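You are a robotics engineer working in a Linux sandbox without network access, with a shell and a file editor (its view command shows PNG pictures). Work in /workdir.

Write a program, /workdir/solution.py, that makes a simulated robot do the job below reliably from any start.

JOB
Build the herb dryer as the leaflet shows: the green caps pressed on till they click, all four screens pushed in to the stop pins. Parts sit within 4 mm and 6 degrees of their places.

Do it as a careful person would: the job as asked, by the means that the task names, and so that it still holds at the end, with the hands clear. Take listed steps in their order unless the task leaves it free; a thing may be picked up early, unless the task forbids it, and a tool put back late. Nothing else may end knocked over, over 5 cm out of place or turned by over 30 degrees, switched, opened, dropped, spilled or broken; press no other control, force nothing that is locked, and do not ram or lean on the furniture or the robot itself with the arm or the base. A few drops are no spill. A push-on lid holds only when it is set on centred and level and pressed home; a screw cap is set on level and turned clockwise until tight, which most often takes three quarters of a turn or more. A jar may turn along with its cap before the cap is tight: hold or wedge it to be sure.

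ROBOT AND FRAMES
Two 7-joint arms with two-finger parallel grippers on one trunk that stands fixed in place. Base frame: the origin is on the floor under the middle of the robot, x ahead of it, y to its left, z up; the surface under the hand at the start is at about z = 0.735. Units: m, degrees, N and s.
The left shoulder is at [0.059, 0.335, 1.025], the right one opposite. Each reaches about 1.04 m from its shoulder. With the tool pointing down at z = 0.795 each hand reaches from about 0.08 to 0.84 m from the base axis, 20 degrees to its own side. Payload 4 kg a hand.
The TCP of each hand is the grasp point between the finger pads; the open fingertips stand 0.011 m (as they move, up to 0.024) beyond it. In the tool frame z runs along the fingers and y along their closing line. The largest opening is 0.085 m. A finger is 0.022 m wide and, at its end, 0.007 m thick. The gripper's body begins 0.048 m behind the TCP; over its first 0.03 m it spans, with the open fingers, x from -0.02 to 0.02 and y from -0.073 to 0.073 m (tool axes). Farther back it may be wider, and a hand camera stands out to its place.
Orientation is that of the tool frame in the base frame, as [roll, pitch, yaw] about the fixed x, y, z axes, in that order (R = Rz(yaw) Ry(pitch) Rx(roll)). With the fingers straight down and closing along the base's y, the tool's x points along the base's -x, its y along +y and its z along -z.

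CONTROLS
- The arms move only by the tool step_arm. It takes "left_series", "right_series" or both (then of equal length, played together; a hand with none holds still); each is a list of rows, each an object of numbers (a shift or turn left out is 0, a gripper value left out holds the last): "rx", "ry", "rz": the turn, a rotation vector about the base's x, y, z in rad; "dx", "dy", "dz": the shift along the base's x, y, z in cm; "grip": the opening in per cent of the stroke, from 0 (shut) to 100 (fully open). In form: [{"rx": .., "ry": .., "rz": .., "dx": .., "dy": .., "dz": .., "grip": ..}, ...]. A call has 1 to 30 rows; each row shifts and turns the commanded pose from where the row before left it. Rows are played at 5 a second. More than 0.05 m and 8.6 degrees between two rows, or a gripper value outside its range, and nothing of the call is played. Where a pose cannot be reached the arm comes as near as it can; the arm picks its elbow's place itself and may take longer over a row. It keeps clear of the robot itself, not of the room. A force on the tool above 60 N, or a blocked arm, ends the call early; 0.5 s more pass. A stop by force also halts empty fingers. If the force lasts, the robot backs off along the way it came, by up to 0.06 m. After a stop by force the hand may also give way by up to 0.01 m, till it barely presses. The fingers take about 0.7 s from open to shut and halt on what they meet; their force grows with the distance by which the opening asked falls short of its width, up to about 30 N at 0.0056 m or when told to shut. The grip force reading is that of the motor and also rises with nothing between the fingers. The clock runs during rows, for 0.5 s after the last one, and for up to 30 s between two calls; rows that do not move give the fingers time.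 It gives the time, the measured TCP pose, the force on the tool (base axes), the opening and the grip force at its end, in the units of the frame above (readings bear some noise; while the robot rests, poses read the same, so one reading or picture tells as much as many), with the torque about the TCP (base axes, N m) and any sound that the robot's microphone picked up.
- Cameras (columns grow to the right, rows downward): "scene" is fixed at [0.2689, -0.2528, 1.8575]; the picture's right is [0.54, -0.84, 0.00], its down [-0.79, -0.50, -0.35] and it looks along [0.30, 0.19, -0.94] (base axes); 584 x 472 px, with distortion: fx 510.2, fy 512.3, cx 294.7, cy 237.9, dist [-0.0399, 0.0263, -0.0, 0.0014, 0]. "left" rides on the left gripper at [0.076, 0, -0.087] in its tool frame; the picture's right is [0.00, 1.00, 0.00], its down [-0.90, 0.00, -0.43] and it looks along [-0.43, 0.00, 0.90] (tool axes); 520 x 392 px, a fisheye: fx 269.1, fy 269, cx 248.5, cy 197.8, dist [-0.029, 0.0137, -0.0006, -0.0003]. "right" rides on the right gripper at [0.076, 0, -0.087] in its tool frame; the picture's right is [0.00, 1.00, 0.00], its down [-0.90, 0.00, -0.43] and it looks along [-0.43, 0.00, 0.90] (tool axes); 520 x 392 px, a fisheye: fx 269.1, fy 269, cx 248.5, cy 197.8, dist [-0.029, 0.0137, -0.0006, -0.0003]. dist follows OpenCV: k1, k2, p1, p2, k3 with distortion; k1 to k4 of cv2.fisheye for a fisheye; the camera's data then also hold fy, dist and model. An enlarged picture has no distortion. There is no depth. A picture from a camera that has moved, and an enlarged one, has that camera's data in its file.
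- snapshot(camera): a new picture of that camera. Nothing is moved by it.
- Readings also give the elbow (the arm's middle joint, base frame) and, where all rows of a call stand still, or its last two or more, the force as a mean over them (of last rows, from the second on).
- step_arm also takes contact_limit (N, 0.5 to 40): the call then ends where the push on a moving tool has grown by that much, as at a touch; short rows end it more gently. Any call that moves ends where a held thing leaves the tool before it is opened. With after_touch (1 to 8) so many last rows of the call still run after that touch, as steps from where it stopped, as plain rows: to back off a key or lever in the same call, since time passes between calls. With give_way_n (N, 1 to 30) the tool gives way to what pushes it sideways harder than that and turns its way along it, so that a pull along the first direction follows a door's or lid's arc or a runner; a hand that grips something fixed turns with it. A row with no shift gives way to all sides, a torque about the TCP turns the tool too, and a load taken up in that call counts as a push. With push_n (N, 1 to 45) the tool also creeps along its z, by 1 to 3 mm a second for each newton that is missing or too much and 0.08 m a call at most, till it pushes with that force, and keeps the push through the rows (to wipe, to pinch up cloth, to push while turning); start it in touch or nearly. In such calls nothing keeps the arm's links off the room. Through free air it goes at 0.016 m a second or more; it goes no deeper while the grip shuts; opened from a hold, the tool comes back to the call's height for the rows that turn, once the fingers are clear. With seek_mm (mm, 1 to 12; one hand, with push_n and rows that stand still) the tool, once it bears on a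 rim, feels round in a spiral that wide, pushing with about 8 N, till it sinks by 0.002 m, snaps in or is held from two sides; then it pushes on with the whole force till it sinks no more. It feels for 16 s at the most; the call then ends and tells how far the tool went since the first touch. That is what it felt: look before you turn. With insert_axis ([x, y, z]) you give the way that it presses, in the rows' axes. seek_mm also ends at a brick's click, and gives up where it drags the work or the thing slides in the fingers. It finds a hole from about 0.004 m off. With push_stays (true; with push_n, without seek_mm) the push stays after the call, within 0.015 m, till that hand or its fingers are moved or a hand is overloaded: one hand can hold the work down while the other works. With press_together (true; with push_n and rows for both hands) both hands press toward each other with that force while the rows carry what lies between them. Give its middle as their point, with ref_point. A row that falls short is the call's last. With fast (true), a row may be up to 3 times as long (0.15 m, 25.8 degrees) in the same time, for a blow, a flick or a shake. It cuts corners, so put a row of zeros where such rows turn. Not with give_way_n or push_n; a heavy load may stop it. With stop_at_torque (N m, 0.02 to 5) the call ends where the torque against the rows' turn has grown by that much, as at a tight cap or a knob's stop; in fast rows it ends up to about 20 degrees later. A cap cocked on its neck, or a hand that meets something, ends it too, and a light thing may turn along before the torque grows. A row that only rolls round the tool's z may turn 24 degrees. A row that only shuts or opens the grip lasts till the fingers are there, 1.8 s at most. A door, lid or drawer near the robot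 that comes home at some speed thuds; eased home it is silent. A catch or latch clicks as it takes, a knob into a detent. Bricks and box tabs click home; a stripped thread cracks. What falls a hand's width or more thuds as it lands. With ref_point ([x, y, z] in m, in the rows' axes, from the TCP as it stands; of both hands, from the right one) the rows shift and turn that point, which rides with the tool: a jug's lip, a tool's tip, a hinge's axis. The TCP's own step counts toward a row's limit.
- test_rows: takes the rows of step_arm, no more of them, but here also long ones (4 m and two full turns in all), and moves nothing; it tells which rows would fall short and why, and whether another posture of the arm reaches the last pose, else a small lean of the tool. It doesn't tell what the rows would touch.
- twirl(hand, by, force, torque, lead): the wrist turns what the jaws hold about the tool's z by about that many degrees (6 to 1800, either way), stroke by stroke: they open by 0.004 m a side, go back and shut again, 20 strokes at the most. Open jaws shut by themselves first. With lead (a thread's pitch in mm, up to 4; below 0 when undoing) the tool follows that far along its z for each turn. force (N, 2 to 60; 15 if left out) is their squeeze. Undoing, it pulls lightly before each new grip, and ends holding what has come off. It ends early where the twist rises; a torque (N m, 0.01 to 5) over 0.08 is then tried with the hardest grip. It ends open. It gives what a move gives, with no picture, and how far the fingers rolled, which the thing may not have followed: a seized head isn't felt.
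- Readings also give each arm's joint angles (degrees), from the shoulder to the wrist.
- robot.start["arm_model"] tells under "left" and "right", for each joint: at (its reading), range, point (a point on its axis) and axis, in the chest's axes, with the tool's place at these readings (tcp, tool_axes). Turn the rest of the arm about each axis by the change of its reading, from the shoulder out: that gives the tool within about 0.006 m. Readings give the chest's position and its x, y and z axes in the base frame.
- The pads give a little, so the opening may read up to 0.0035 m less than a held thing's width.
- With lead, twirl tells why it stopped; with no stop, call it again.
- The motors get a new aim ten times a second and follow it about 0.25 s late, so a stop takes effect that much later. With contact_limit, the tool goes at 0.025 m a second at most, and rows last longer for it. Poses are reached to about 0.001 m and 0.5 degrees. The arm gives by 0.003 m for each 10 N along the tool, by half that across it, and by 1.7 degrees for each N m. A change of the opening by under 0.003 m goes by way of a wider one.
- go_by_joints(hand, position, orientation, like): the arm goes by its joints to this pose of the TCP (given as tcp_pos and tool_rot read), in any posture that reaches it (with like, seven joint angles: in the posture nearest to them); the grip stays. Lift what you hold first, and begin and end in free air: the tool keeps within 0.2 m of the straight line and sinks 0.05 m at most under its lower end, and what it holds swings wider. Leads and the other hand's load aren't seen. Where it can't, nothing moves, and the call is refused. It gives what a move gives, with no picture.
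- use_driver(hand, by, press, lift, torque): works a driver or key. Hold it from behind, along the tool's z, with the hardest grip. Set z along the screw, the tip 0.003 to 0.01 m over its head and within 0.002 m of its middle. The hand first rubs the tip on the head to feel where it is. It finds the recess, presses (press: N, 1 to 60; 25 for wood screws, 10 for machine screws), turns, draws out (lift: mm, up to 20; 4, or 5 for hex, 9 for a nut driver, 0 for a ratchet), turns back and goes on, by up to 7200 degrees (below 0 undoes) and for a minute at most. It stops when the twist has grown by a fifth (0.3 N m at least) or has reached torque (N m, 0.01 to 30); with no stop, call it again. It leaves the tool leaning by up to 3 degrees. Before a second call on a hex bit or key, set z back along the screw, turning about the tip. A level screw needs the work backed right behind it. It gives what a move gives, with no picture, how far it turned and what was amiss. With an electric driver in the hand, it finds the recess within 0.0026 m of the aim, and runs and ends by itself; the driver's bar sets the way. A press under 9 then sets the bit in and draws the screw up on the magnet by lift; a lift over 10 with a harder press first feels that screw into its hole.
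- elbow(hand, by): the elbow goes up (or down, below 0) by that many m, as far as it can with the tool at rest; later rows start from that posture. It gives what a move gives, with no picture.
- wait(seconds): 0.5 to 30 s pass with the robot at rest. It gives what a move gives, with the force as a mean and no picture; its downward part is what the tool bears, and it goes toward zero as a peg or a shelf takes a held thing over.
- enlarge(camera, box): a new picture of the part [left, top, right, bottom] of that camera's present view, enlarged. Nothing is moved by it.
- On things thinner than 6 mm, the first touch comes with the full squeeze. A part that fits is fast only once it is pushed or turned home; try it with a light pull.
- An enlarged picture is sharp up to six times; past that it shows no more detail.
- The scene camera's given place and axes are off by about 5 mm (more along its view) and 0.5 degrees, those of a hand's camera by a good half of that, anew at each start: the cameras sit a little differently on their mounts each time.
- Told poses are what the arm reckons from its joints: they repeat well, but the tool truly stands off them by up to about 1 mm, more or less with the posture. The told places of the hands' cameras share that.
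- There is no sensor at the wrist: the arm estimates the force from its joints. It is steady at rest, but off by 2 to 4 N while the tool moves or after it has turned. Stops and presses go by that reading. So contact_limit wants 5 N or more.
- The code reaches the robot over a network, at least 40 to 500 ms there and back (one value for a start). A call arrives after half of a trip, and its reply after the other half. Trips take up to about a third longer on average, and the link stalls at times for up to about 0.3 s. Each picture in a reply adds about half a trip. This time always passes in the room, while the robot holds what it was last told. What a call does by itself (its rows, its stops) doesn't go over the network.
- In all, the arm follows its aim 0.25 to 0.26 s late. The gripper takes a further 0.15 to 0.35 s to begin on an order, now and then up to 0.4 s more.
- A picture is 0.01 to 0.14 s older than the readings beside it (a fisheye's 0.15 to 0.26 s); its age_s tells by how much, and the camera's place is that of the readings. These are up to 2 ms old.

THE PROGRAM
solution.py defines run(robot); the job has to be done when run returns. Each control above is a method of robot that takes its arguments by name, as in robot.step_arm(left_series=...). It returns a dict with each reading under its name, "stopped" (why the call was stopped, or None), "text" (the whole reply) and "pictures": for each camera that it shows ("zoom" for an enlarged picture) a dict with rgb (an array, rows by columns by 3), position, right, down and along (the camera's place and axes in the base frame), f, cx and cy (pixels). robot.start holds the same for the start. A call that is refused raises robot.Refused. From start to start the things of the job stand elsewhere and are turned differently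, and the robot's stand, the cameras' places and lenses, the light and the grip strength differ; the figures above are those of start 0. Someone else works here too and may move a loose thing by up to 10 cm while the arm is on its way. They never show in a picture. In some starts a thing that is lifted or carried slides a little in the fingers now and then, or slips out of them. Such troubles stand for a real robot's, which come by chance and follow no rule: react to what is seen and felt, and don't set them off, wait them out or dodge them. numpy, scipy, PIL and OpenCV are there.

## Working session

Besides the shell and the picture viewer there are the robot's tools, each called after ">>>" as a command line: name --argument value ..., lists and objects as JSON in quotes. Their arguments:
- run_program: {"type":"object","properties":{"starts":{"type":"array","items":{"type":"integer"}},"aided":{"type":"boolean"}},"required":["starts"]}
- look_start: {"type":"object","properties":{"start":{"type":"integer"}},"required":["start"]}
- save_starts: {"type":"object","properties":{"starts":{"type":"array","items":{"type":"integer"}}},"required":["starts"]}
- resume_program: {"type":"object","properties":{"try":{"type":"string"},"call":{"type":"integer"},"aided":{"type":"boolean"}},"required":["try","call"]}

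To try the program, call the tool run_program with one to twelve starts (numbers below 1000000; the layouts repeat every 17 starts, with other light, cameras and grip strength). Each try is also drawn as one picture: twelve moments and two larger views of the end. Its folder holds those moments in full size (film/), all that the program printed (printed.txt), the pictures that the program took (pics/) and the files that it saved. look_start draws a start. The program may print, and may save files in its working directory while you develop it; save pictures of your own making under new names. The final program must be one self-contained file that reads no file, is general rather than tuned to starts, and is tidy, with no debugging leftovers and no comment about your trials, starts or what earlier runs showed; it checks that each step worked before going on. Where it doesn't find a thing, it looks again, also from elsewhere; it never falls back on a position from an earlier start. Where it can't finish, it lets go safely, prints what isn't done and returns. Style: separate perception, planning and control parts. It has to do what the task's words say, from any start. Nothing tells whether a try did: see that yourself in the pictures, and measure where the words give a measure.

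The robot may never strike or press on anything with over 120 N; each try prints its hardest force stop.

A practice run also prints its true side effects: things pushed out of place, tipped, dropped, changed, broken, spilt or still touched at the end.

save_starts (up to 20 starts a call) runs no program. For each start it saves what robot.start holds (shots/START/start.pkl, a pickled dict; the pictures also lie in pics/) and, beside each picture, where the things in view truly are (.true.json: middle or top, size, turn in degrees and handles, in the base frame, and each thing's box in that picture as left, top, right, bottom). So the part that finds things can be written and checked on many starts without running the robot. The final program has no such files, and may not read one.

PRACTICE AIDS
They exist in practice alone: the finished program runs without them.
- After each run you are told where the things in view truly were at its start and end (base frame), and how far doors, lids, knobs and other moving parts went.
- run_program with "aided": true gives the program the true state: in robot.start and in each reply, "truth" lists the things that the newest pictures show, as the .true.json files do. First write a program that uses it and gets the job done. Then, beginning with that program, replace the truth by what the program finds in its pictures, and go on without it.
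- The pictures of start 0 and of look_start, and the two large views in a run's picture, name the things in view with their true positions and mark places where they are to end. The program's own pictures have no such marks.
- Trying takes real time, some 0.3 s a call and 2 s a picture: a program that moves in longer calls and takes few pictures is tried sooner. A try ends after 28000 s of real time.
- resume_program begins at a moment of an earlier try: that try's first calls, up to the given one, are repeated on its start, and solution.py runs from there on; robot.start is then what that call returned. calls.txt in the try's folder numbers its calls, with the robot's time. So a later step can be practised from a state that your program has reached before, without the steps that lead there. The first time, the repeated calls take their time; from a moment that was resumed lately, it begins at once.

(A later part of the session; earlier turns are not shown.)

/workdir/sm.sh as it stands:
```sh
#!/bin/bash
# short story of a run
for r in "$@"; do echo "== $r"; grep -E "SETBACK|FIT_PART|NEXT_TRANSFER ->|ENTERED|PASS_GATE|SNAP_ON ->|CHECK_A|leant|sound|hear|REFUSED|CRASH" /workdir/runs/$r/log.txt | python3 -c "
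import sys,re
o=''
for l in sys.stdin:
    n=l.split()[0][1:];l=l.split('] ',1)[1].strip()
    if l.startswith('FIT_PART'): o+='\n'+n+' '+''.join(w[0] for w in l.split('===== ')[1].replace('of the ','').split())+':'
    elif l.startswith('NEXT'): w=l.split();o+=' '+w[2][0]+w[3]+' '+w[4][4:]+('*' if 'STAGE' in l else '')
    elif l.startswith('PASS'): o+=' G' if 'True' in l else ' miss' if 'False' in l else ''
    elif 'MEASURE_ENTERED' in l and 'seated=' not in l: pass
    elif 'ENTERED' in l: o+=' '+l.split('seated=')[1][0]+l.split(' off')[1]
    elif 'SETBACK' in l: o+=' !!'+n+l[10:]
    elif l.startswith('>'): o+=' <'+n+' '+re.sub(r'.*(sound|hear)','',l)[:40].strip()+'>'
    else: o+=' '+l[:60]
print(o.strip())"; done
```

View /workdir/runs/018_start29/film.png

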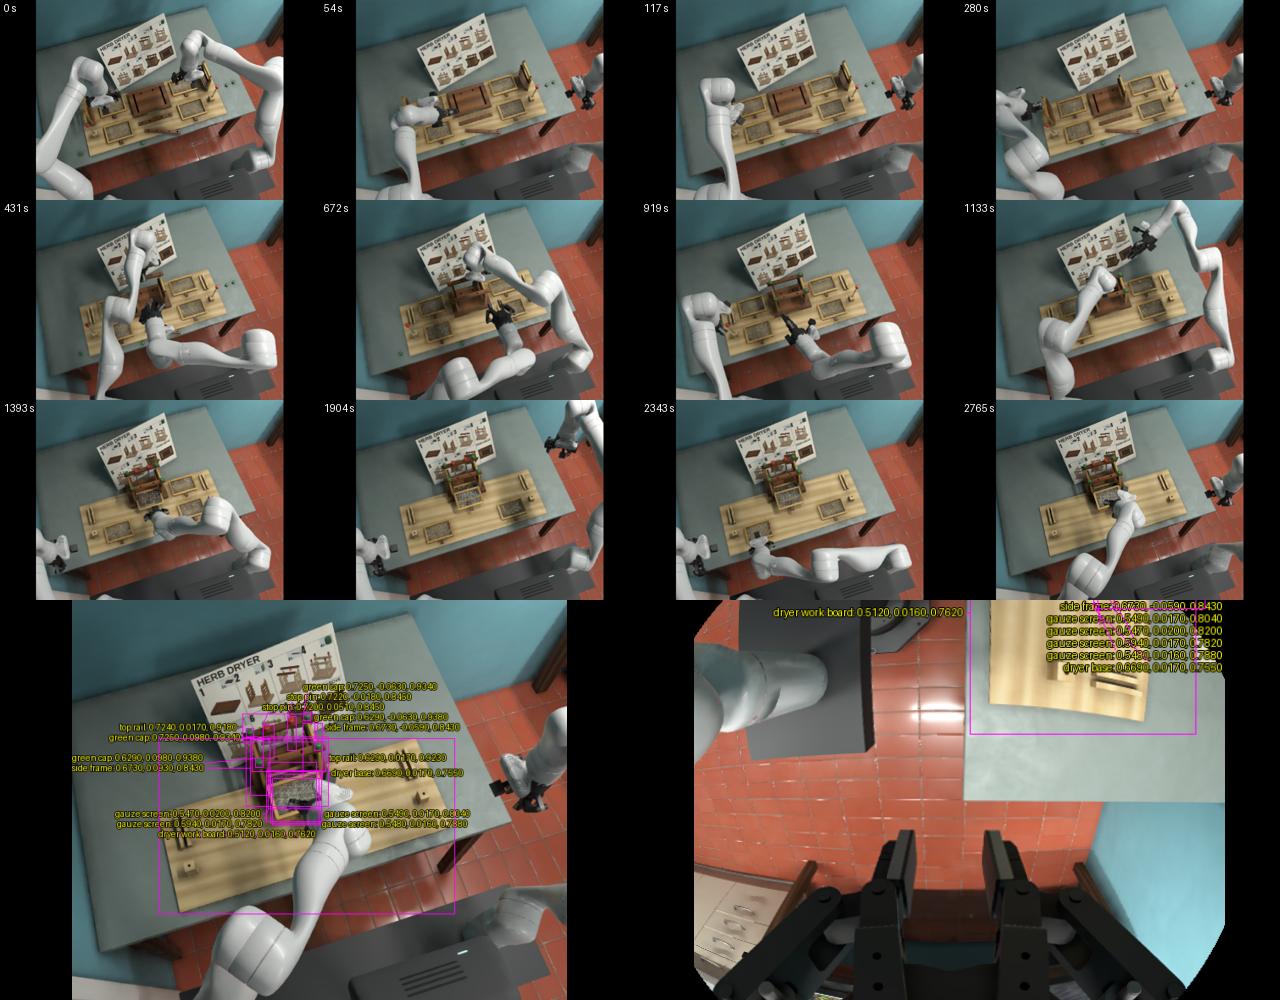

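```bash
cd /workdir; python3 lg.py 018_start29 630 680 'truth (green|top|stop)|  fit #.* (base)' | cut -c1-170
```

```text
630 r rows1(0 0 0) grip39 (300.6 -423.5 1079.3) F(-1 -4 2) gap33.3
631 r J (550.2 20.2 1168.2) F(-1 -3 0) gap33.3
632 r J (503.9 230.9 812.3) F(2 -2 -2) gap33.3
634 #407 screen s0.92 (601.6 231.1 743.4)(0 -0.1 -0.1) d(0.8 0.1 0)(0 -0.1 -0.3)
635 r rows4(9.5 0.5 -15.9) L7.0 (514.1 230.5 795.1) F(-2 0 2) gap33.3
636 r rows7(13.5 0.1 -23.2) L7.0 (527.4 230.7 772.6) F(-1 -1 1) gap33.3
637 r rows1(0 0 0) grip0 (527.1 231.0 773.1) F(-1 -1 0) gap18.1
639 T screen (588 231 796) -90.0 1
639 r rows8(0 0.1 44.9) (527.1 231.2 817.2) F(0 2 -2) gap18.1
641 #408 screen s0.89 (601.6 231.2 787.5)(-0.3 0.1 0) d(0 0.1 0.4)(0.2 -0.2 0)
641 #409 screen s0.89 (601.2 231.3 787.6)(-0.3 0.1 0) d(-0.3 0.1 0.6)(0.2 -0.1 0.1)
642 T screen (425 190 819) -85.0 5
642 r J (364.3 185.5 844.5) F(0 1 -1) gap18.1
643 T screen (413 4 820) -92.0 13
643 r J (351.3 11.9 843.6) F(-2 0 -2) gap18.1
644 T screen (431 15 782) -90.0 4
644 r J (369.4 15.2 807.8) F(-1 2 -2) gap18.1
644 INSERT 
644 POST_WATCHER 
645 l J (412.0 286.4 1070.4) F(0 0 0) gap34.0
646 l J (534.5 114.3 1031.9) F(-1 2 -2) gap34.0
646 POST_WATCHER -2 angle 79
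646 PASS_GATE 
650 LINE_UP 
650 #410 frame s0.00 (572.6 -64.6 751.3)(-0.1 0 0.1) d(0 0 0)(0 0 0)
650 #412 frame s0.00 (571.7 96.8 751.3)(-0.1 0 -179.9) d(0 0 0)(0 0 0)
650 #414 frame s0.89 (572.8 -64.3 751.2)(0 0 0.3) d(0.1 0.1 -0.1)(0.1 0 0.1)
650 #415 frame s0.84 (570.5 -64.5 750.0)(0.2 0.9 -0.1) d(-0.6 -0.4 -1.4)(0.3 0.9 -0.2)
650 #416 frame s0.82 (570.1 97.4 751.4)(-0.2 0.1 -179.8) d(-1.7 0.4 0.1)(0.1 -0.1 0.1)
650 #417 frame s0.82 (570.5 98.0 752.5)(-0.4 0.7 -179.7) d(-2.3 0.6 1.1)(0.3 -0.7 0.1)
650 #418 frame s0.89 (573.0 -64.3 751.3)(0 0 0.2) d(0.2 0.1 0)(0.1 0 0)
650 #419 frame s0.79 (570.3 97.0 751.3)(0 0 -179.9) d(0 0 0)(0.1 0 0)
650 LINE_UP -None (0.2 0 0)
650 #420 screen s0.70 (442.6 16.0 774.0)(-0.1 3.2 0) d(-0.9 0.4 -3.3)(0.2 3.2 -0.1)
650 #421 screen s0.80 (444.6 15.6 764.2)(-0.2 12.7 -0.2) d(2.6 0 -11.3)(0.2 12.6 -0.2)
650 #422 screen s0.52c61 (445.3 16.1 763.9)(0 12.6 0.2) d(0.7 0.5 -0.3)(0.2 0 0.4)
650 #423 screen s0.81c79 (442.8 15.2 772.1)(0.1 5.3 0.3) d(-3.0 -0.5 6.5)(0.2 -7.4 0.4)
650 #424 screen s0.71 (440.5 14.4 765.3)(0.7 11.6 0.5) d(-4.3 -1.4 0.9)(0.9 -1.0 0.5)
650 #425 screen s0.68c65 (440.4 14.4 766.1)(0.2 13.1 0.4) d(0.1 0.1 1.1)(-0.6 1.4 0)
651 T screen (439 16 791) -90.0 1
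651 r rows3(5.7 0.8 2.8) L7.0 (375.7 16.4 810.3) F(-1 1 0) gap18.1
655 LINE_UP 
655 #426 frame s0.00 (573.0 -64.6 751.3)(-0.1 0 0.2) d(0 0 0)(0 0 0)
655 #428 frame s0.00 (570.3 96.8 751.3)(0.1 0 -179.9) d(0 0 0)(0 0 0)
655 #430 frame s0.90 (572.8 -64.4 751.2)(0 0 0.3) d(-0.2 0.1 -0.1)(0.1 0 0.1)
655 #432 frame s0.77 (570.3 97.1 751.4)(-0.1 0 -179.8) d(-0.1 0.1 0.1)(0.1 0 0)
655 #433 frame s0.81 (572.3 97.9 752.9)(-0.3 0.9 -179.7) d(0.5 0.4 1.5)(0.4 -0.9 0.1)
655 #434 frame s0.89 (572.8 -64.3 751.3)(0 0 0.2) d(0.2 0.1 0)(0.1 0 0)
655 #435 frame s0.75 (570.3 97.0 751.3)(0 0 -179.8) d(-0.1 0 0)(0.1 0 0)
655 LINE_UP -None (0 0 0)
655 #436 screen s0.71 (454.5 17.2 773.6)(-0.7 7.0 0.3) d(0.2 0.6 -0.5)(-0.6 -0.5 0.5)
655 #437 screen s0.65 (442.6 15.9 777.0)(-0.3 7.9 -0.4) d(-11.5 -0.6 3.1)(-0.2 0.3 -0.2)
655 #438 screen s0.53c60 (452.6 17.2 774.6)(0.1 7.6 0.3) d(-1.6 0.5 0.6)(0.2 0 0.5)
655 #439 screen s0.77c75 (448.9 15.8 775.5)(-0.6 7.7 0.3) d(-5.3 -0.8 1.6)(-0.5 0.1 0.5)
655 #440 screen s0.81 (448.9 16.0 776.0)(-0.5 7.9 0.4) d(-5.4 -1.2 2.6)(0.2 0.9 0.1)
655 #441 screen s0.78c75 (448.9 15.8 775.5)(-0.6 7.7 0.3) d(-0.1 -0.1 -0.5)(0 -0.3 0)
656 T screen (440 15 795) -90.0 9
656 r rows2(-1.2 0.1 -3.7) L7.0 (374.3 16.0 806.5) F(0 0 -2) gap18.1
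657 T screen (440 16 795) -90.0 8
660 LINE_UP 
660 #442 frame s0.00 (572.8 -64.6 751.3)(-0.1 0 0.2) d(0 0 0)(0 0 0)
660 #444 frame s0.00 (570.3 96.8 751.3)(0 0 -179.8) d(0 0 0)(0 0 0)
660 #446 frame s0.90 (572.8 -64.4 751.3)(0 0 0.3) d(-0.1 0.1 -0.1)(0.1 0 0.1)
660 #448 frame s0.70 (571.4 97.2 751.6)(-0.1 0.2 -179.8) d(0.8 0.1 0.3)(0.1 -0.1 0)
660 #449 frame s0.81 (572.3 97.9 752.9)(-0.3 0.9 -179.7) d(0.5 0.4 1.5)(0.4 -0.9 0.2)
660 #450 frame s0.91 (572.7 -64.4 751.3)(0 0 0.2) d(0.1 0.1 0)(0.1 0 0)
660 #451 frame s0.77 (570.4 97.0 751.3)(0 0 -179.8) d(-0.8 -0.8 0)(0.6 0 0)
660 LINE_UP -None (-0.1 -0.1 0)
660 #452 screen s0.80 (457.0 16.2 780.6)(0.7 0 -0.7) d(-0.2 0.4 0)(0 0 0)
660 #453 screen s0.86 (458.6 15.7 772.9)(0.7 8.1 -0.7) d(2.7 -0.1 -6.0)(0.1 8.1 0)
660 #454 screen s0.71c73 (459.8 16.1 780.2)(0.8 -0.4 -0.3) d(2.6 0.2 -0.4)(0.1 -0.3 0.5)
660 #455 screen s0.79c76 (450.8 16.7 781.5)(0.6 0.2 -0.3) d(-6.4 0.8 1.0)(-0.1 0.2 0.5)
660 #456 screen s0.77 (450.7 16.0 781.1)(-0.5 0.2 -0.2) d(-6.3 -0.1 0.6)(-1.2 0.2 0.5)
660 #457 screen s0.78c75 (450.8 16.6 781.4)(0.6 0.2 -0.3) d(0.1 0.5 0.4)(1.0 0.1 -0.1)
661 T screen (447 16 795) -90.0 9
661 r rows2(7.8 -1.3 -0.1) L7.0 (381.8 15.7 806.2) F(2 1 0) gap18.1
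662 T frame (575 92 845) -90.0 0
662 T frame (575 -60 845) 90.0 0
662 T screen (451 15 796) -90.0 9
662 truth dryer base (575 16 757) -90.0 0
662 r rows6(28.1 -0.1 0.1) L7.0 (385.6 15.4 806.4) F(1 1 1) gap18.1 TOUCH3
663 T frame (580 92 845) -90.0 0
663 T frame (579 -60 845) 90.0 0
663 T screen (454 15 796) -90.0 9
663 truth dryer base (579 16 757) -90.0 0
663 r rows5(24.5 -0.2 0.3) L7.0 (389.0 15.1 806.2) F(0 -2 0) gap18.1 TOUCH3
664 T frame (583 92 845) -90.0 0
664 T frame (582 -60 845) 90.0 0
664 T screen (459 16 796) -90.0 9
664 truth dryer base (582 16 757) -90.0 0
664 r rows5(21.1 0.1 0.5) L7.0 (393.3 16.3 806.6) F(0 0 0) gap18.1 TOUCH3
665 T frame (585 92 845) -90.0 0
665 T frame (584 -60 845) 90.0 0
665 T screen (462 15 796) -90.0 10
665 truth dryer base (584 16 757) -90.0 0
665 r rows4(16.8 -1.1 0.1) L7.0 (396.2 15.5 806.4) F(-1 1 -2) gap18.1 TOUCH3
666 T frame (590 92 845) -90.0 0
666 T frame (590 -60 845) 90.0 0
666 T screen (464 15 797) -90.0 10
666 truth dryer base (590 16 757) -90.0 0
666 r rows3(13.9 -0.3 0.3) L7.0 (398.3 15.2 806.4) F(-1 0 -3) gap18.1 TOUCH3
667 T frame (594 93 846) -90.0 0
667 T frame (593 -59 846) 89.0 0
667 T screen (472 16 797) -90.0 10
667 truth dryer base (592 17 757) -90.0 0
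667 r rows3(11.8 0 0.3) L7.0 (406.8 16.8 806.6) F(-5 -2 0) gap18.1
668 T screen (472 16 796) -90.0 9
670 truth dryer base (593 17 757) -90.0 0
671 #458 screen s0.81 (489.9 16.5 781.9)(0 -1.0 -0.5) d(0.2 0.1 1.3)(-0.1 -0.9 0)
671 #459 screen s0.64 (481.0 16.0 755.1)(0 18.2 -0.6) d(-5.5 -0.4 -21.9)(0.1 18.3 -0.1)
671 #460 screen s0.58c61 (488.7 16.0 782.1)(0.1 -0.9 -0.1) d(-1.0 -0.4 1.5)(0 -0.9 0.4)
671 #461 screen s0.71c71 (484.2 15.8 782.9)(0 -0.6 -0.2) d(-5.5 -0.6 2.4)(-0.1 -0.5 0.3)
671 #462 screen s0.71 (484.1 15.5 782.1)(-1.5 -1.4 0.1) d(-5.8 -0.9 0.1)(-1.5 -0.4 0.6)
671 #463 screen s0.71c71 (484.1 15.9 782.8)(-0.1 -0.7 -0.2) d(0.1 0.2 0.9)(1.4 0.7 -0.2)
671 PASS_GATE -True
672 T frame (636 93 848) -89.0 5
672 T frame (638 -59 848) 90.0 5
672 T screen (435 231 752) -90.0 0
672 T screen (435 -199 752) -90.0 0
672 T screen (551 17 792) -90.0 10
672 T screen (589 -199 752) -90.0 0
672 truth dryer work board (512 16 762) -90.0 0
672 truth dryer base (629 17 756) -89.0 1
672 r rows19(75.6 1.2 -3.0) L7.0 (486.1 17.0 802.3) F(1 1 -4) gap18.1
673 T screen (557 17 792) -90.0 9
673 r rows6(5.8 -0.1 0.3) L7.0 (491.9 16.5 802.6) F(-2 0 -2) gap18.1
674 T frame (630 93 844) -89.0 1
674 T frame (632 -60 844) 90.0 1
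674 T screen (555 17 783) -90.0 13
674 r rows1(0 0 0) grip39 (492.2 17.1 803.5) F(0 0 1) gap32.9
675 r rows5(-29.6 0.5 33.4) (461.7 17.1 836.7) F(-1 2 2) gap32.9
679 MEASURE_ENTERED 
679 LINE_UP 
679 #464 frame s0.18 (571.8 -58.0 748.6)(0 0 0.2) d(-0.9 6.6 -2.8)(0 0 0)
679 #465 frame s0.21 (571.4 -57.7 748.4)(0.4 -0.2 -0.3) d(-1.5 6.2 -2.9)(0.4 -0.2 -0.6)
679 #466 frame s0.21 (569.8 91.8 749.5)(0 0 -179.8) d(-0.6 -5.0 -1.8)(0 0 0)
679 #467 frame s0.20 (568.6 91.0 745.3)(0.4 0.3 -179.6) d(-2.3 -5.3 -6.0)(-0.3 -0.3 0.2)
679 #468 frame s0.27 (571.9 -63.9 751.0)(0 0 0.2) d(-0.8 0.6 -0.4)(0.1 0 0)
679 #469 frame s0.26 (572.2 -63.5 750.8)(0.3 -0.2 0.1) d(-0.7 0.5 -0.5)(0.3 -0.2 -0.2)
679 #470 frame s0.50 (573.6 97.4 751.9)(0 0 -179.7) d(3.3 0.5 0.5)(0.1 0 0.1)
679 #471 frame s0.67 (576.9 98.6 752.8)(-0.5 1.6 -179.0) d(4.1 0.9 1.4)(0.5 -1.6 0.8)
679 #472 frame s0.27 (572.8 -64.3 751.3)(-0.2 0 0.3) d(0.1 0.4 0)(-0.1 0 0)
679 #473 frame s0.49 (573.4 96.8 751.3)(0.1 0 -179.8) d(-0.1 -3.5 -0.1)(2.1 0 0)
679 LINE_UP -None (-0.5 -0.3 0)
679 MEASURE_ENTERED -seen=False (569.0 15.9 778.2)(-0.1 0 0) ENTERED seated=True off(2.5 -0.8 -0.6)(-0.1 0 -0.1)UNSEEN
679 INSPECT 
680 r J (394.2 -174.6 973.9) F(-2 -1 2) gap32.9
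```

```bash
cd /workdir; cat rep.py; cat t19.py; ./sm.sh 018_start29 | tail -9 | cut -c1-250; python3 t19.py 018_start29 423 441
```

```text
"""python3 rep.py RUN fitids... -> /tmp/o.png overlays"""
from dev import *
import sys,dev
SH={v.name:v for v in list(vars(dev).values()) if isinstance(v,Shape)}
@functools.lru_cache(None)
def fits(run):
    out={};f=open(f'/workdir/runs/{run}/fits.pkl','rb')
    try:
        while 1: r=pickle.load(f);out[r['id']]=r
    except (EOFError,pickle.UnpicklingError): return out
@functools.lru_cache(None)
def picmap(run):
    calls=[int(l.split()[0]) for l in open(f'/workdir/runs/{run}/calls.txt') if 'snapshot' in l or 'enlarge' in l]
    files=sorted((f for f in glob.glob(f'/workdir/runs/{run}/pics/*.png') if '/000_' not in f),key=lambda f:int(f.split('/')[-1].split('_')[0]))
    return dict(zip(calls,files))
def picfile(run,tag): return f'/workdir/runs/{run}/pics/{tag}.png' if tag.startswith('000_') else picmap(run)[int(tag.split('_')[0])]
def views_of(run,r):
    V=[]
    for tag,meta,pose,hp,gap,bt in r['views']:
        rgb=cv2.imread(picfile(run,tag))[...,::-1]
        v=View(dict(meta,rgb=rgb),pose,Body(gripper(abs(gap)),hp),bt);v.tag=tag;V.append(v)
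    return V
def case(run,i):
    r=fits(run)[i];return r,Body(SH[r['shape']],r['out']),views_of(run,r),[Body(SH[n] if n!='gripper' else gripper(abs(min(r['views'],key=lambda v:np.abs(v[3]-p).sum())[4])),p) for n,p in r['others'] if n!='wall']
def tiles(run,i,size=500,body=None,plain=False,pad=1.15):
    r,b,V,O=case(run,i);b=body or b;out=[]
    for v in V:
        if v.sees(b.surface,O).mean()<0.1: continue
        px=np.clip(v.project(b.surface),0,v.size);c=(px.min(0)+px.max(0))/2;h=np.ptp(px,axis=0).max()/2*pad+8
        s=size/(2*h);im=draw(v,[] if plain else [b],O,s=s)
        im=cv2.warpAffine(im,np.c_[np.eye(2),size/2-c*s],(size,size))
        cv2.putText(im,f"#{i} {v.tag} s{r['support']:.2f}",(4,16),0,0.5,(0,255,255),1);out.append(im)
    return out
if __name__=='__main__':
    T=[t for i in sys.argv[2:] for t in tiles(sys.argv[1],int(i))]
    mont(T,'/tmp/o.png',min(len(T),3 if len(T)!=4 else 2))
from rep import *
T=[]
for i in sys.argv[2:]:
    r,b,V,O=case(sys.argv[1],int(i))
    for v in V: T.append(cv2.resize(draw(v,[b],O,s=1.0,text=f"#{i} {v.tag} s{r['support']:.2f}"),(600,600)))
mont(T,'/tmp/o.png',2)
548 lsp: l29v/-91>30v/180 177 G G T(0.6 -0.6 -0.1)(0.1 -0.6 0.0)
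617 s1: r30v/-180>30v/-180 169 G T(2.5 -0.8 -0.6)(-0.1 0.0 -0.1)UNSEEN T(2.5 -0.3 -0.6)(-0.1 0.0 -0.1)UNSEEN !!710 pick the screen is not where it was
730 s1: F(0.5 -5.3 1.2)(0.0 -6.9 -0.5)UNSEEN r44v/-180>30v/-180 169 !!759 pick the screen is not where it was
778 s1: F(1.0 2.4 1.1)(-0.4 -10.1 -0.3)UNSEEN r44v/-180>30v/-180 169 !!807 pick the screen is not where it was
826 s1: l30v/180>30v/-180 169 G T(-0.2 -0.4 -0.1)(0.0 0.4 0.1)UNSEEN T(-0.2 -0.4 -0.1)(0.0 0.4 0.1)UNSEEN !!905 fit_part no hand gets at the screen
925 s1: F(0.5 2.1 10.0)(-0.4 -9.3 -0.2)UNSEEN T(0.4 -0.4 0.9)(0.2 0.3 -0.1)UNSEEN T(0.4 -0.5 0.9)(0.2 0.3 -0.1)UNSEEN !!1003 pick the screen is not where it was
1022 s1: F(0.5 -1.7 9.3)(-0.1 -9.6 -0.1)UNSEEN T(-0.5 0.7 -0.3)(0.0 0.2 0.3)UNSEEN T(-0.5 0.7 -0.3)(0.0 0.2 0.3)UNSEEN
1094 s2: r30^/0>30^/0 169 G T(2.2 0.2 2.0)(0.0 -0.0 -0.1)UNSEEN T(2.2 0.2 2.0)(0.0 -0.0 -0.1)UNSEEN T(1.4 -0.9 2.1)(0.0 -0.3 0.1)UNSEEN T(1.4 -0.9 2.1)(0.0 -0.3 0.1)UNSEEN
1223 s3: l15^/-0>15^/0 247 G T(2.3 0.1 1.5)(-0.0 -0.4 0.1)UNSEEN T(2.3 0.1 1.5)(-0.0 -0.4 0.1)UNSEEN !!1300 inspect the screen is not where it was CRASH Traceback (most recent call last):
```

View /tmp/o.png

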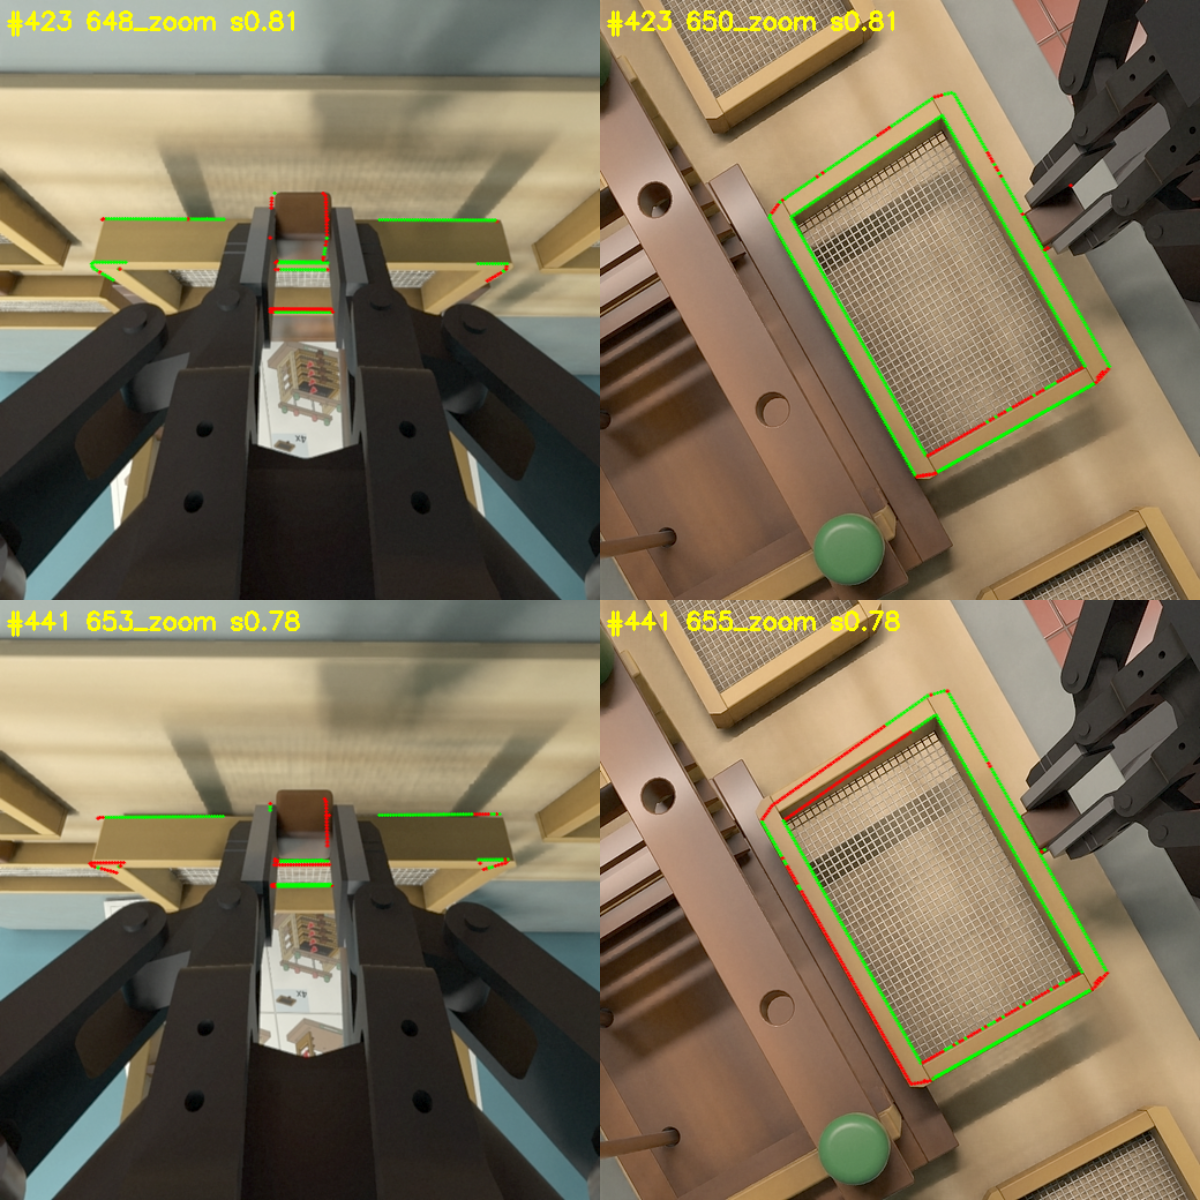

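```bash
cd /workdir; ./sm.sh 018_start23 | cut -c1-300; python3 lg.py 018_start23 55 122 'truth (green|top|stop|gauze)|LINE_UP $' | cut -c1-150
```

```text
== 018_start23
55 rsf: r1/-0>0/-0 462 miss miss miss miss miss miss miss miss miss miss !!258 insert the side frame does not go in !!258 free_hands there is no place to lay a part down !!258 free_hands there is no place to lay a part down !!258 free_hands there is no place to lay a part down !!258 free_hands there
55 #19 leaflet s0.92c93 (692.8 114.6 746.6)(-0.2 31.3 -0.5) d(4.6 -8.3 -6.0)(-0.2 1.3 -0.2)
55 #22 frame s0.61c62 (528.9 -325.1 746.7)(-1.4 0.1 -0.3) d(-0.2 1.4 2.1)(-1.4 0.1 -0.1)
55 #23 frame s0.66c69 (531.2 354.1 744.9)(-0.9 0.1 179.8) d(-1.0 -3.0 0.3)(0.9 -0.1 0)
55 #24 pin s0.79c75 (414.3 -324.0 746.9)(0.4 -0.6 -0.3) d(-1.0 -0.7 2.4)(0.4 -0.6 0)
55 #25 pin s0.63c58 (416.0 357.2 744.9)(0 0.5 -0.2) d(-0.2 1.1 0.4)(0 0.5 0)
55 #26 screen s0.86c86 (549.5 -201.1 743.9)(-0.1 0.2 -0.3) d(1.5 -1.0 -0.5)(-0.1 0.2 -0.1)
55 #27 screen s0.66c61 (550.3 229.4 743.6)(-0.5 -0.9 -0.2) d(0.3 -0.5 -1.1)(-0.5 -0.9 0)
55 #28 screen s0.81c81 (395.3 229.9 744.2)(-0.4 0.5 -0.1) d(-0.4 -0.6 -0.2)(-0.4 0.5 0.1)
55 #29 screen s0.90c90 (395.2 -199.8 745.5)(-0.6 0 -0.2) d(-0.9 -4.2 1.1)(-0.6 0 0)
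55 #30 rail s0.87c87 (346.4 15.0 751.2)(0.6 0.2 -0.1) d(0.4 1.3 0.7)(0.6 0.2 0.1)
55 #31 rail s0.91c91 (400.6 14.8 750.8)(-0.5 0.6 179.9) d(-1.3 -0.7 0.3)(0.5 -0.6 0.1)
55 #32 cap s0.75c73 (313.3 129.0 754.1)(0.7 0.8 -0.2) d(0.4 0.6 0.6)(0.7 0.8 0)
55 #33 cap s0.91c91 (311.3 -360.5 755.2)(0 -0.4 -0.2) d(0.4 1.2 1.8)(0 -0.4 0)
55 #34 cap s0.94c94 (501.5 456.4 744.6)(0.5 -1.0 -0.3) d(1.3 0.8 0.1)(0.5 -1.0 0)
55 #35 cap s1.00c100 (359.5 -488.3 746.7)(0.2 -0.4 -0.2) d(-0.8 -0.5 2.2)(0.2 -0.4 0)
55 SURVEY -missing [] leaflet (692.8 114.6 746.6)(-0.2 31.3 -0.5) frame(529 -318 840) frame(531 348 838) pin(413 -325 842) pin(417 357 840) screen(538
55 FIT_PART ===== right frame
55 INSPECT 
56 l J (453.2 449.2 1103.1) F(4 0 0) gap85.2
57 l J (365.9 449.3 1151.1) F(4 1 0) gap85.2
58 l J (300.3 456.0 1079.7) F(3 -1 1) gap85.2
59 r J (518.5 -301.0 1014.3) F(1 -1 -1) gap85.2
62 r J (516.3 -408.6 991.7) F(0 1 -1) gap85.2
64 #36 frame s0.86c85 (530.3 -323.6 744.8)(-1.2 0.2 -0.4) d(1.6 1.2 -1.9)(0.2 0.1 -0.1)
64 INSPECT -(530.3 -323.6 744.8)(-1.2 0.2 -0.4)
64 NEXT_TRANSFER 
64 NEXT_TRANSFER -right 1/-0>0/0 area462 cost4.6 (0 0 164.1)(180.0 0 0)
64 PICK 
65 r rows1(0 0 0) grip29 (516.2 -408.4 991.9) F(1 1 -1) gap25.2
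66 r J (518.1 -364.3 979.0) F(2 0 -2) gap25.2
67 r J (530.8 -319.9 954.0) F(2 -1 -2) gap25.2
69 #37 frame s0.92 (529.9 -323.8 744.8)(-1.2 0.2 -0.2) d(-0.4 -0.1 0)(0 0 0.2)
70 r rows3(-1.6 -0.9 -16.7) L7.0 (529.2 -320.5 937.0) F(0 0 1) gap25.2
71 r rows7(-0.1 -0.5 -27.0) L7.0 (529.5 -320.6 909.7) F(0 0 -1) gap25.2
72 T frame (531 350 837) -90.0 1
72 r rows1(0 0 0) grip0 (529.4 -320.5 909.8) F(0 1 -1) gap8.8
74 T frame (532 -317 907) 90.0 1
74 r rows12(-0.1 0 70.1) (529.9 -320.7 979.1) F(0 -1 -2) gap8.8
75 T frame (531 -317 907) 90.0 1
76 #38 frame s0.84 (531.0 -323.9 814.5)(-1.3 0 -0.3) d(0.5 0 0.1)(-0.1 -0.1 -0.1)
76 #39 frame s0.84 (531.2 -323.9 815.9)(-1.3 0.1 -0.3) d(0.8 0 1.5)(-0.1 -0.1 -0.1)
77 T frame (541 -210 900) 90.0 1
77 r J (539.0 -214.0 972.6) F(0 -1 -1) gap8.8
78 T frame (521 -60 879) 90.0 0
78 r J (519.9 -64.8 951.7) F(0 0 -2) gap8.8
78 INSERT 
78 POST_WATCHER 
79 T frame (521 -60 880) 90.0 0
79 l J (367.0 116.0 983.2) F(2 2 0) gap85.2
80 T frame (522 -60 880) 90.0 0
80 l J (408.1 -65.3 887.3) F(0 2 0) gap85.2
80 POST_WATCHER -2 angle 80
80 PASS_GATE 
86 #40 base s0.93c93 (521.6 16.1 770.5)(0.1 -0.1 -0.4) d(1.0 0.5 0)(0.1 -0.1 -0.2)
86 #41 base s0.96c96 (520.4 15.8 770.0)(-0.2 -0.1 -0.2) d(-0.1 0.1 -0.4)(-0.2 -0.1 0.1)
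86 LINE_UP -(-0.7 -0.4 0.2) (0.1 -0.1 0.2)
86 #42 frame s0.74c74 (521.1 -66.2 788.6)(-0.3 0 -0.4) d(0.8 -0.1 0.7)(-0.3 -0.1 -0.1)
86 #43 frame s0.83c83 (496.8 -66.1 798.1)(-0.3 8.7 -0.5) d(-9.4 -0.1 9.1)(-0.2 8.7 -0.1)
86 #44 frame s0.62c63 (496.6 -66.0 797.4)(-0.4 8.8 -0.8) d(-0.1 0.2 -0.7)(-0.1 0 -0.3)
86 #45 frame s0.63c64 (495.7 -66.0 793.2)(-0.4 8.7 -0.8) d(-1.1 0.2 -4.8)(-0.1 0 -0.3)
86 #46 frame s0.53c53 (494.7 -65.7 792.4)(-0.3 9.2 -0.6) d(-1.3 0.3 -5.8)(0 0.4 -0.1)
86 #47 frame s0.63c64 (495.6 -66.0 792.8)(-0.4 8.8 -0.8) d(0.3 -0.1 0.5)(-0.1 -0.4 -0.2)
87 T frame (532 -60 864) 90.0 9
87 r rows6(-0.2 -0.2 -17.8) L7.0 (519.6 -65.2 935.0) F(0 0 -1) gap8.8
88 T frame (532 -60 863) 90.0 9
93 #48 base s0.91c89 (521.4 16.1 770.5)(0.1 -0.1 -0.4) d(0.8 0.5 0.1)(0.1 -0.1 -0.1)
93 #49 base s0.93c92 (521.6 16.0 771.5)(0 -0.2 -0.4) d(1.0 0.3 1.0)(0 -0.2 -0.2)
93 #50 base s0.96c96 (520.4 15.9 770.0)(-0.2 0 -0.2) d(-0.2 0.2 -0.5)(-0.2 0 0.1)
93 LINE_UP -(-0.6 -0.4 0.1) (0.1 -0.2 0.2)
93 #51 frame s0.79c79 (519.9 -65.5 777.4)(0 0.2 0.1) d(0.1 0.5 -0.2)(0 0 -0.1)
93 #52 frame s0.79c79 (519.9 -65.5 776.5)(0 0.2 0) d(0 0.5 -1.1)(0 -0.1 -0.1)
93 #53 frame s0.59c61 (520.1 -65.0 776.1)(0.2 0.2 0) d(0.2 0.7 -1.4)(0.3 -0.1 -0.2)
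93 #54 frame s0.67c66 (519.8 -65.4 774.0)(0 0.2 -0.2) d(-0.1 0.6 -3.5)(0.1 -0.1 -0.3)
93 #55 frame s0.59c59 (518.4 -65.1 770.7)(0.2 0.6 -0.1) d(-0.9 0 -6.6)(0.3 0.4 -0.2)
93 #56 frame s0.67c67 (519.5 -65.4 771.1)(0 0.3 -0.2) d(0.6 0.2 0.3)(-0.3 -0.3 0)
94 T frame (533 -60 870) 90.0 9
94 r rows2(0.1 -0.5 5.7) L7.0 (520.9 -65.6 940.8) F(-1 0 -2) gap8.8
95 T frame (533 -60 869) 90.0 9
100 #57 base s0.88c87 (521.2 16.3 770.6)(0.1 -0.1 -0.4) d(0.6 0.7 0.1)(0.1 -0.1 -0.2)
100 #58 base s0.89c88 (521.4 16.0 772.1)(-0.1 -0.1 -0.4) d(0.9 0.3 1.6)(-0.1 -0.1 -0.2)
100 #59 base s0.96c96 (520.4 15.9 770.0)(-0.2 -0.1 -0.2) d(-0.2 0.2 -0.5)(-0.2 -0.1 0.1)
100 LINE_UP -(-0.3 -0.6 0.1) (0.1 -0.2 0.2)
100 #60 frame s0.82c82 (522.0 -65.5 783.8)(0.1 -0.3 0.2) d(-0.3 0.2 0.1)(0.1 0 -0.1)
100 #61 frame s0.85c85 (522.0 -65.5 783.0)(0.1 -0.3 0.2) d(-0.3 0.2 -0.7)(0.1 0 -0.1)
100 #62 frame s0.61c65 (522.3 -64.7 783.2)(0.4 -0.3 0.1) d(0 0.6 -0.4)(0.4 -0.1 -0.2)
100 #63 frame s0.64c62 (536.8 -64.8 780.0)(0.3 -6.9 -0.1) d(3.8 0.6 -4.4)(0.3 -6.7 -0.3)
100 #64 frame s0.55c55 (521.1 -65.3 779.1)(0.3 -0.2 -0.4) d(-0.7 -0.1 -4.6)(0.2 0.1 -0.5)
100 #65 frame s0.66c67 (521.8 -65.3 779.2)(0.1 -0.3 -0.2) d(0.6 0.4 0.1)(-0.2 -0.1 0.2)
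101 r rows3(-0.5 0.6 -6.1) L7.0 (519.9 -65.4 934.3) F(0 0 0) gap8.8
102 T frame (533 -60 859) 90.0 9
102 r rows1(-0.1 0 -3.9) L7.0 (520.0 -65.0 930.8) F(0 0 -1) gap8.8
103 T frame (532 -60 857) 90.0 9
103 r rows9(-0.1 -0.1 -8.1) L7.0 (519.5 -64.7 928.1) F(-1 0 2) gap8.8 TOUCH9
104 r rows6(0.2 -0.6 -5.6) L7.0 (519.6 -65.2 928.2) F(0 0 1) gap8.8 TOUCH6
110 #66 frame s0.83c83 (519.8 -66.3 771.9)(-0.3 0 -0.2) d(-0.3 0 0.3)(0 -0.1 -0.1)
110 #68 frame s0.60c63 (519.9 -65.4 770.4)(0 0 -0.3) d(-0.2 0.4 -1.1)(0.4 0 -0.2)
110 #69 frame s0.66c64 (534.3 -65.4 767.5)(0 -5.4 -0.3) d(5.3 0.4 -4.5)(0.3 -5.5 -0.3)
110 #70 frame s0.55c55 (519.2 -66.4 768.4)(-0.1 2.3 -1.2) d(3.1 -0.5 -3.5)(0.3 2.3 -1.0)
110 #71 frame s0.54c54 (519.4 -65.6 768.2)(-0.1 2.7 -0.4) d(0.7 0.9 -0.2)(0 0.4 0.8)
111 r rows2(0.4 0.2 6.6) (519.6 -65.4 934.7) F(0 0 -1) gap8.8
111 PASS_GATE -False
111 PASS_GATE 
117 #72 base s0.89c88 (521.0 16.2 770.6)(0.1 -0.1 -0.4) d(0.4 0.5 0.1)(0.1 -0.1 -0.2)
117 #73 base s0.92c91 (521.3 16.0 771.7)(0 -0.2 -0.4) d(0.7 0.3 1.2)(0 -0.2 -0.2)
117 #74 base s0.95c96 (520.4 15.9 770.1)(-0.2 0 -0.2) d(-0.2 0.2 -0.4)(-0.2 0 0.1)
117 LINE_UP -(-0.1 -0.5 0) (0.1 -0.2 0.2)
117 #75 frame s0.83c83 (520.1 -66.0 778.0)(-0.3 0.1 -0.1) d(-0.3 0 0.1)(0 0 0)
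117 #76 frame s0.79c79 (539.1 -66.0 775.5)(-0.3 -6.4 0) d(8.2 -0.1 -2.9)(0 -6.6 0)
117 #77 frame s0.58c62 (520.2 -65.1 776.5)(0 0.1 -0.2) d(-0.1 0.4 -1.3)(0.3 -0.1 -0.2)
117 #79 frame s0.56c56 (518.3 -65.3 770.8)(0 0.7 -0.3) d(-0.8 0.4 -7.2)(0.2 0.6 -0.2)
117 #80 frame s0.61c61 (519.7 -65.7 771.3)(-0.3 0.2 -0.5) d(0.6 -0.1 0.5)(-0.2 -0.5 -0.2)
118 T frame (532 -60 860) 90.0 9
118 r rows1(-0.3 -0.2 -3.3) L7.0 (520.0 -65.1 931.5) F(0 0 0) gap8.8
119 r rows9(-0.1 -0.1 -8.0) L7.0 (519.4 -65.0 928.0) F(0 0 0) gap8.8 TOUCH9
120 r rows5(0.2 -0.3 -4.5) L7.0 (519.7 -65.2 928.1) F(0 0 0) gap8.8 TOUCH5
```

```bash
cd /workdir; ./sm.sh 018_start19 | tail -8 | cut -c1-300; n=$(grep -m1 "===== left stop pin" runs/018_start19/log.txt | cut -d' ' -f1 | tr -d '['); python3 lg.py 018_start19 $((n+15)) $((n+75)) 'truth (green|top|side|gauze)|LINE_UP $|fit #[0-9]+ (top|side|screen|base|green)' | cut -c1-150 | head -70
```

```text
439 lcfr: l15v/-135>15v/-165 264 G <480 d: snap> SNAP_ON -> left cap of the front rail True
483 rsp: r29v/89>30v/-165 177 G G T(-4.8 -0.2 2.3)(-0.1 0.4 0.0)
560 lsp: l29v/-91>30v/180 177 G miss miss miss miss miss miss miss !!840 pass_gate the stop pin does not sit in the fingers as it should
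872 lsp: !!880 next_transfer no grasp brings the stop pin to its place
897 lsp: !!905 next_transfer no grasp brings the stop pin to its place
922 lsp: !!930 next_transfer no grasp brings the stop pin to its place
947 lsp: l54^/-90>30v/-180 177 !!966 pick the fingers did not close on the stop pin
984 lsp: !!992 next_transfer no grasp brings the stop pin to its place CRASH Traceback (most recent call last):
575 #427 pin s0.80 (566.2 355.2 745.8)(0.7 0.8 89.0) d(-0.3 -0.7 0)(0 0 -0.6)
576 l rows3(-0.7 8.0 -15.8) L7.0 (568.3 335.4 972.9) F(2 1 0) gap34.4
577 l rows7(0 13.3 -23.7) L7.0 (568.5 349.7 948.7) F(0 0 0) gap34.4
578 T pin (567 357 840) -90.0 1
578 l rows1(0 0 0) grip0 (568.4 349.7 948.6) F(0 0 0) gap17.1
580 T pin (567 356 910) -89.0 1
580 l rows12(0 -0.1 70.1) (568.4 349.1 1018.9) F(0 -1 -1) gap17.1
581 T pin (567 356 909) -89.0 1
582 #428 pin s0.81 (566.2 355.4 815.4)(0.8 0.6 89.5) d(0 0.8 -0.3)(0.2 0.2 0)
582 #429 pin s0.91 (566.3 357.1 811.7)(0.8 1.8 89.4) d(0 4.4 -4.1)(-1.0 0.2 -0.2)
583 T pin (681 106 1080) -154.0 7
583 l J (666.6 113.8 1188.4) F(-3 2 -1) gap17.1
584 T pin (720 50 1040) -179.0 0
584 l J (710.8 49.8 1149.4) F(-2 3 -1) gap17.1
584 INSERT 
584 POST_WATCHER 
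585 T pin (720 51 1040) -179.0 0
585 r J (474.4 -294.9 1128.9) F(0 -1 -1) gap33.9
586 r J (481.8 98.7 933.6) F(2 -1 -2) gap33.9
586 POST_WATCHER -2 angle 52
586 PASS_GATE 
592 LINE_UP -(0.2 -0.3 0.1) (-0.1 0.3 -0.3)
592 #434 pin s0.88c83 (722.9 51.5 942.1)(0.3 0.9 0.3) d(0.3 1.3 -0.7)(0.1 0 0.2)
592 #435 pin s0.88c85 (723.1 51.4 941.7)(0.3 1.0 0.4) d(0.7 1.3 -1.1)(0.1 0.1 0.3)
592 #436 pin s0.63c59 (721.9 50.4 942.7)(-0.1 1.1 0.4) d(-0.4 0.9 -0.1)(-0.3 0.1 0.3)
592 #437 pin s0.71c70 (737.3 50.4 941.8)(-0.2 -3.2 1.0) d(7.9 0.8 -1.1)(-0.3 -4.2 0.9)
592 #438 pin s0.77c81 (721.5 50.5 945.2)(0.2 0.5 0.8) d(-2.1 -0.8 3.2)(-0.1 -0.4 0.5)
592 #439 pin s0.63c60 (721.1 50.4 944.6)(-0.2 0.4 0.9) d(-0.6 0.5 -0.6)(-0.4 -0.1 0.1)
593 T pin (705 50 1038) -179.0 3
593 l rows3(-8.3 1.0 -2.5) L7.0 (702.0 50.4 1147.1) F(2 0 0) gap17.1
594 T pin (705 51 1038) -179.0 3
595 T pin (706 51 1038) -179.0 3
599 LINE_UP -(0.1 -0.3 0) (-0.1 0.3 -0.4)
599 #444 pin s0.91c93 (703.0 51.3 940.3)(0 3.9 0.3) d(0.3 1.4 0)(0 0 0.2)
599 #447 pin s0.68c69 (723.9 50.0 938.7)(-0.5 -1.9 1.0) d(11.4 0.9 -1.3)(-0.4 -5.9 1.0)
599 #448 pin s0.75c80 (701.9 50.1 943.1)(-0.1 3.6 0.9) d(-1.6 -1.0 2.9)(0 -0.3 0.6)
599 #449 pin s0.54c51 (702.1 50.0 942.8)(-0.5 3.3 0.9) d(-0.4 0.6 -0.4)(-0.4 -0.3 0.1)
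600 T pin (714 51 1035) -178.0 1
600 l rows2(-0.2 0.2 -2.4) L7.0 (702.5 51.2 1144.1) F(-1 -2 -2) gap17.1
601 T pin (714 51 1036) -178.0 1
606 LINE_UP -(0.1 -0.3 0.1) (-0.1 0.3 -0.4)
606 #454 pin s0.90c89 (718.8 52.0 937.7)(0.1 -0.3 0.5) d(0.3 1.2 -0.2)(0 0 0.2)
606 #455 pin s0.90c89 (718.9 52.0 937.4)(0.1 -0.2 0.6) d(0.6 1.2 -0.4)(0 0.1 0.3)
606 #456 pin s0.68c66 (728.7 51.1 937.6)(-0.3 -3.1 0.5) d(5.5 0.8 -0.3)(-0.4 -2.8 0.3)
606 #457 pin s0.73c72 (735.4 51.1 937.4)(-0.3 -4.9 1.2) d(9.2 0.8 -0.8)(-0.4 -4.7 0.9)
606 #458 pin s0.81c84 (717.3 51.1 940.8)(0.1 -0.5 1.0) d(-1.7 -0.8 3.2)(0 -0.2 0.5)
606 #459 pin s0.63c59 (717.4 51.0 940.1)(-0.3 -0.9 1.1) d(-0.7 0.5 -0.7)(-0.4 -0.5 0.1)
607 T pin (709 51 1037) -178.0 1
607 l rows1(0.1 0 1.3) L7.0 (703.0 50.6 1145.7) F(0 0 -1) gap17.1
608 T pin (708 51 1030) -178.0 2
608 l rows2(-0.1 0.1 -7.0) L7.0 (702.4 51.5 1138.8) F(0 -1 -2) gap17.1
609 T pin (709 52 1024) -178.0 1
609 T pin (717 -18 849) 17.0 0
609 l rows8(0.1 -0.1 -9.0) L7.0 (701.9 51.6 1133.4) F(0 0 4) gap17.1
610 T pin (717 -19 849) 17.0 0
615 #460 pin s0.92c93 (708.9 53.6 926.3)(0.5 2.3 0.5) d(0.3 1.2 -0.2)(0 0 0.2)
615 #461 pin s0.60c55 (709.6 52.8 926.3)(0.1 2.1 0.6) d(0.7 1.0 -0.3)(-0.3 -0.2 0.4)
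615 #462 pin s0.72c70 (725.6 52.8 924.6)(0.1 -2.1 1.3) d(9.6 0.8 -2.0)(-0.3 -4.4 1.0)
615 #463 pin s0.79c83 (707.7 52.8 929.5)(0.5 2.2 1.0) d(-1.4 -0.9 3.2)(0 -0.1 0.5)
615 #464 pin s0.60c57 (707.7 52.7 928.7)(0.1 1.6 1.0) d(-0.9 0.6 -0.8)(-0.4 -0.6 0.1)
615 PASS_GATE -True
616 T pin (708 52 1024) -178.0 2
616 l rows29(0 -0.4 -141.1) L7.0 (702.0 51.2 1133.3) F(0 1 -1) gap17.1 TOUCH3
617 T pin (703 52 879) -178.0 4
617 T pin (718 -19 850) 16.0 0
617 l rows29(0.4 -0.4 -144.5) L7.0 (701.7 51.4 988.5) F(0 -1 1) gap17.1
617 PASS_GATE 
623 LINE_UP -(0.2 -0.2 0.1) (0.2 0.4 0.2)
623 #469 pin s0.93c95 (698.8 52.2 781.8)(0.1 5.0 0.4) d(-1.7 1.1 0.1)(0 1.0 0.2)
623 #470 pin s0.77c75 (703.8 52.0 780.9)(0.1 3.7 0.5) d(1.1 0.8 -0.7)(0 -0.3 0.2)
```

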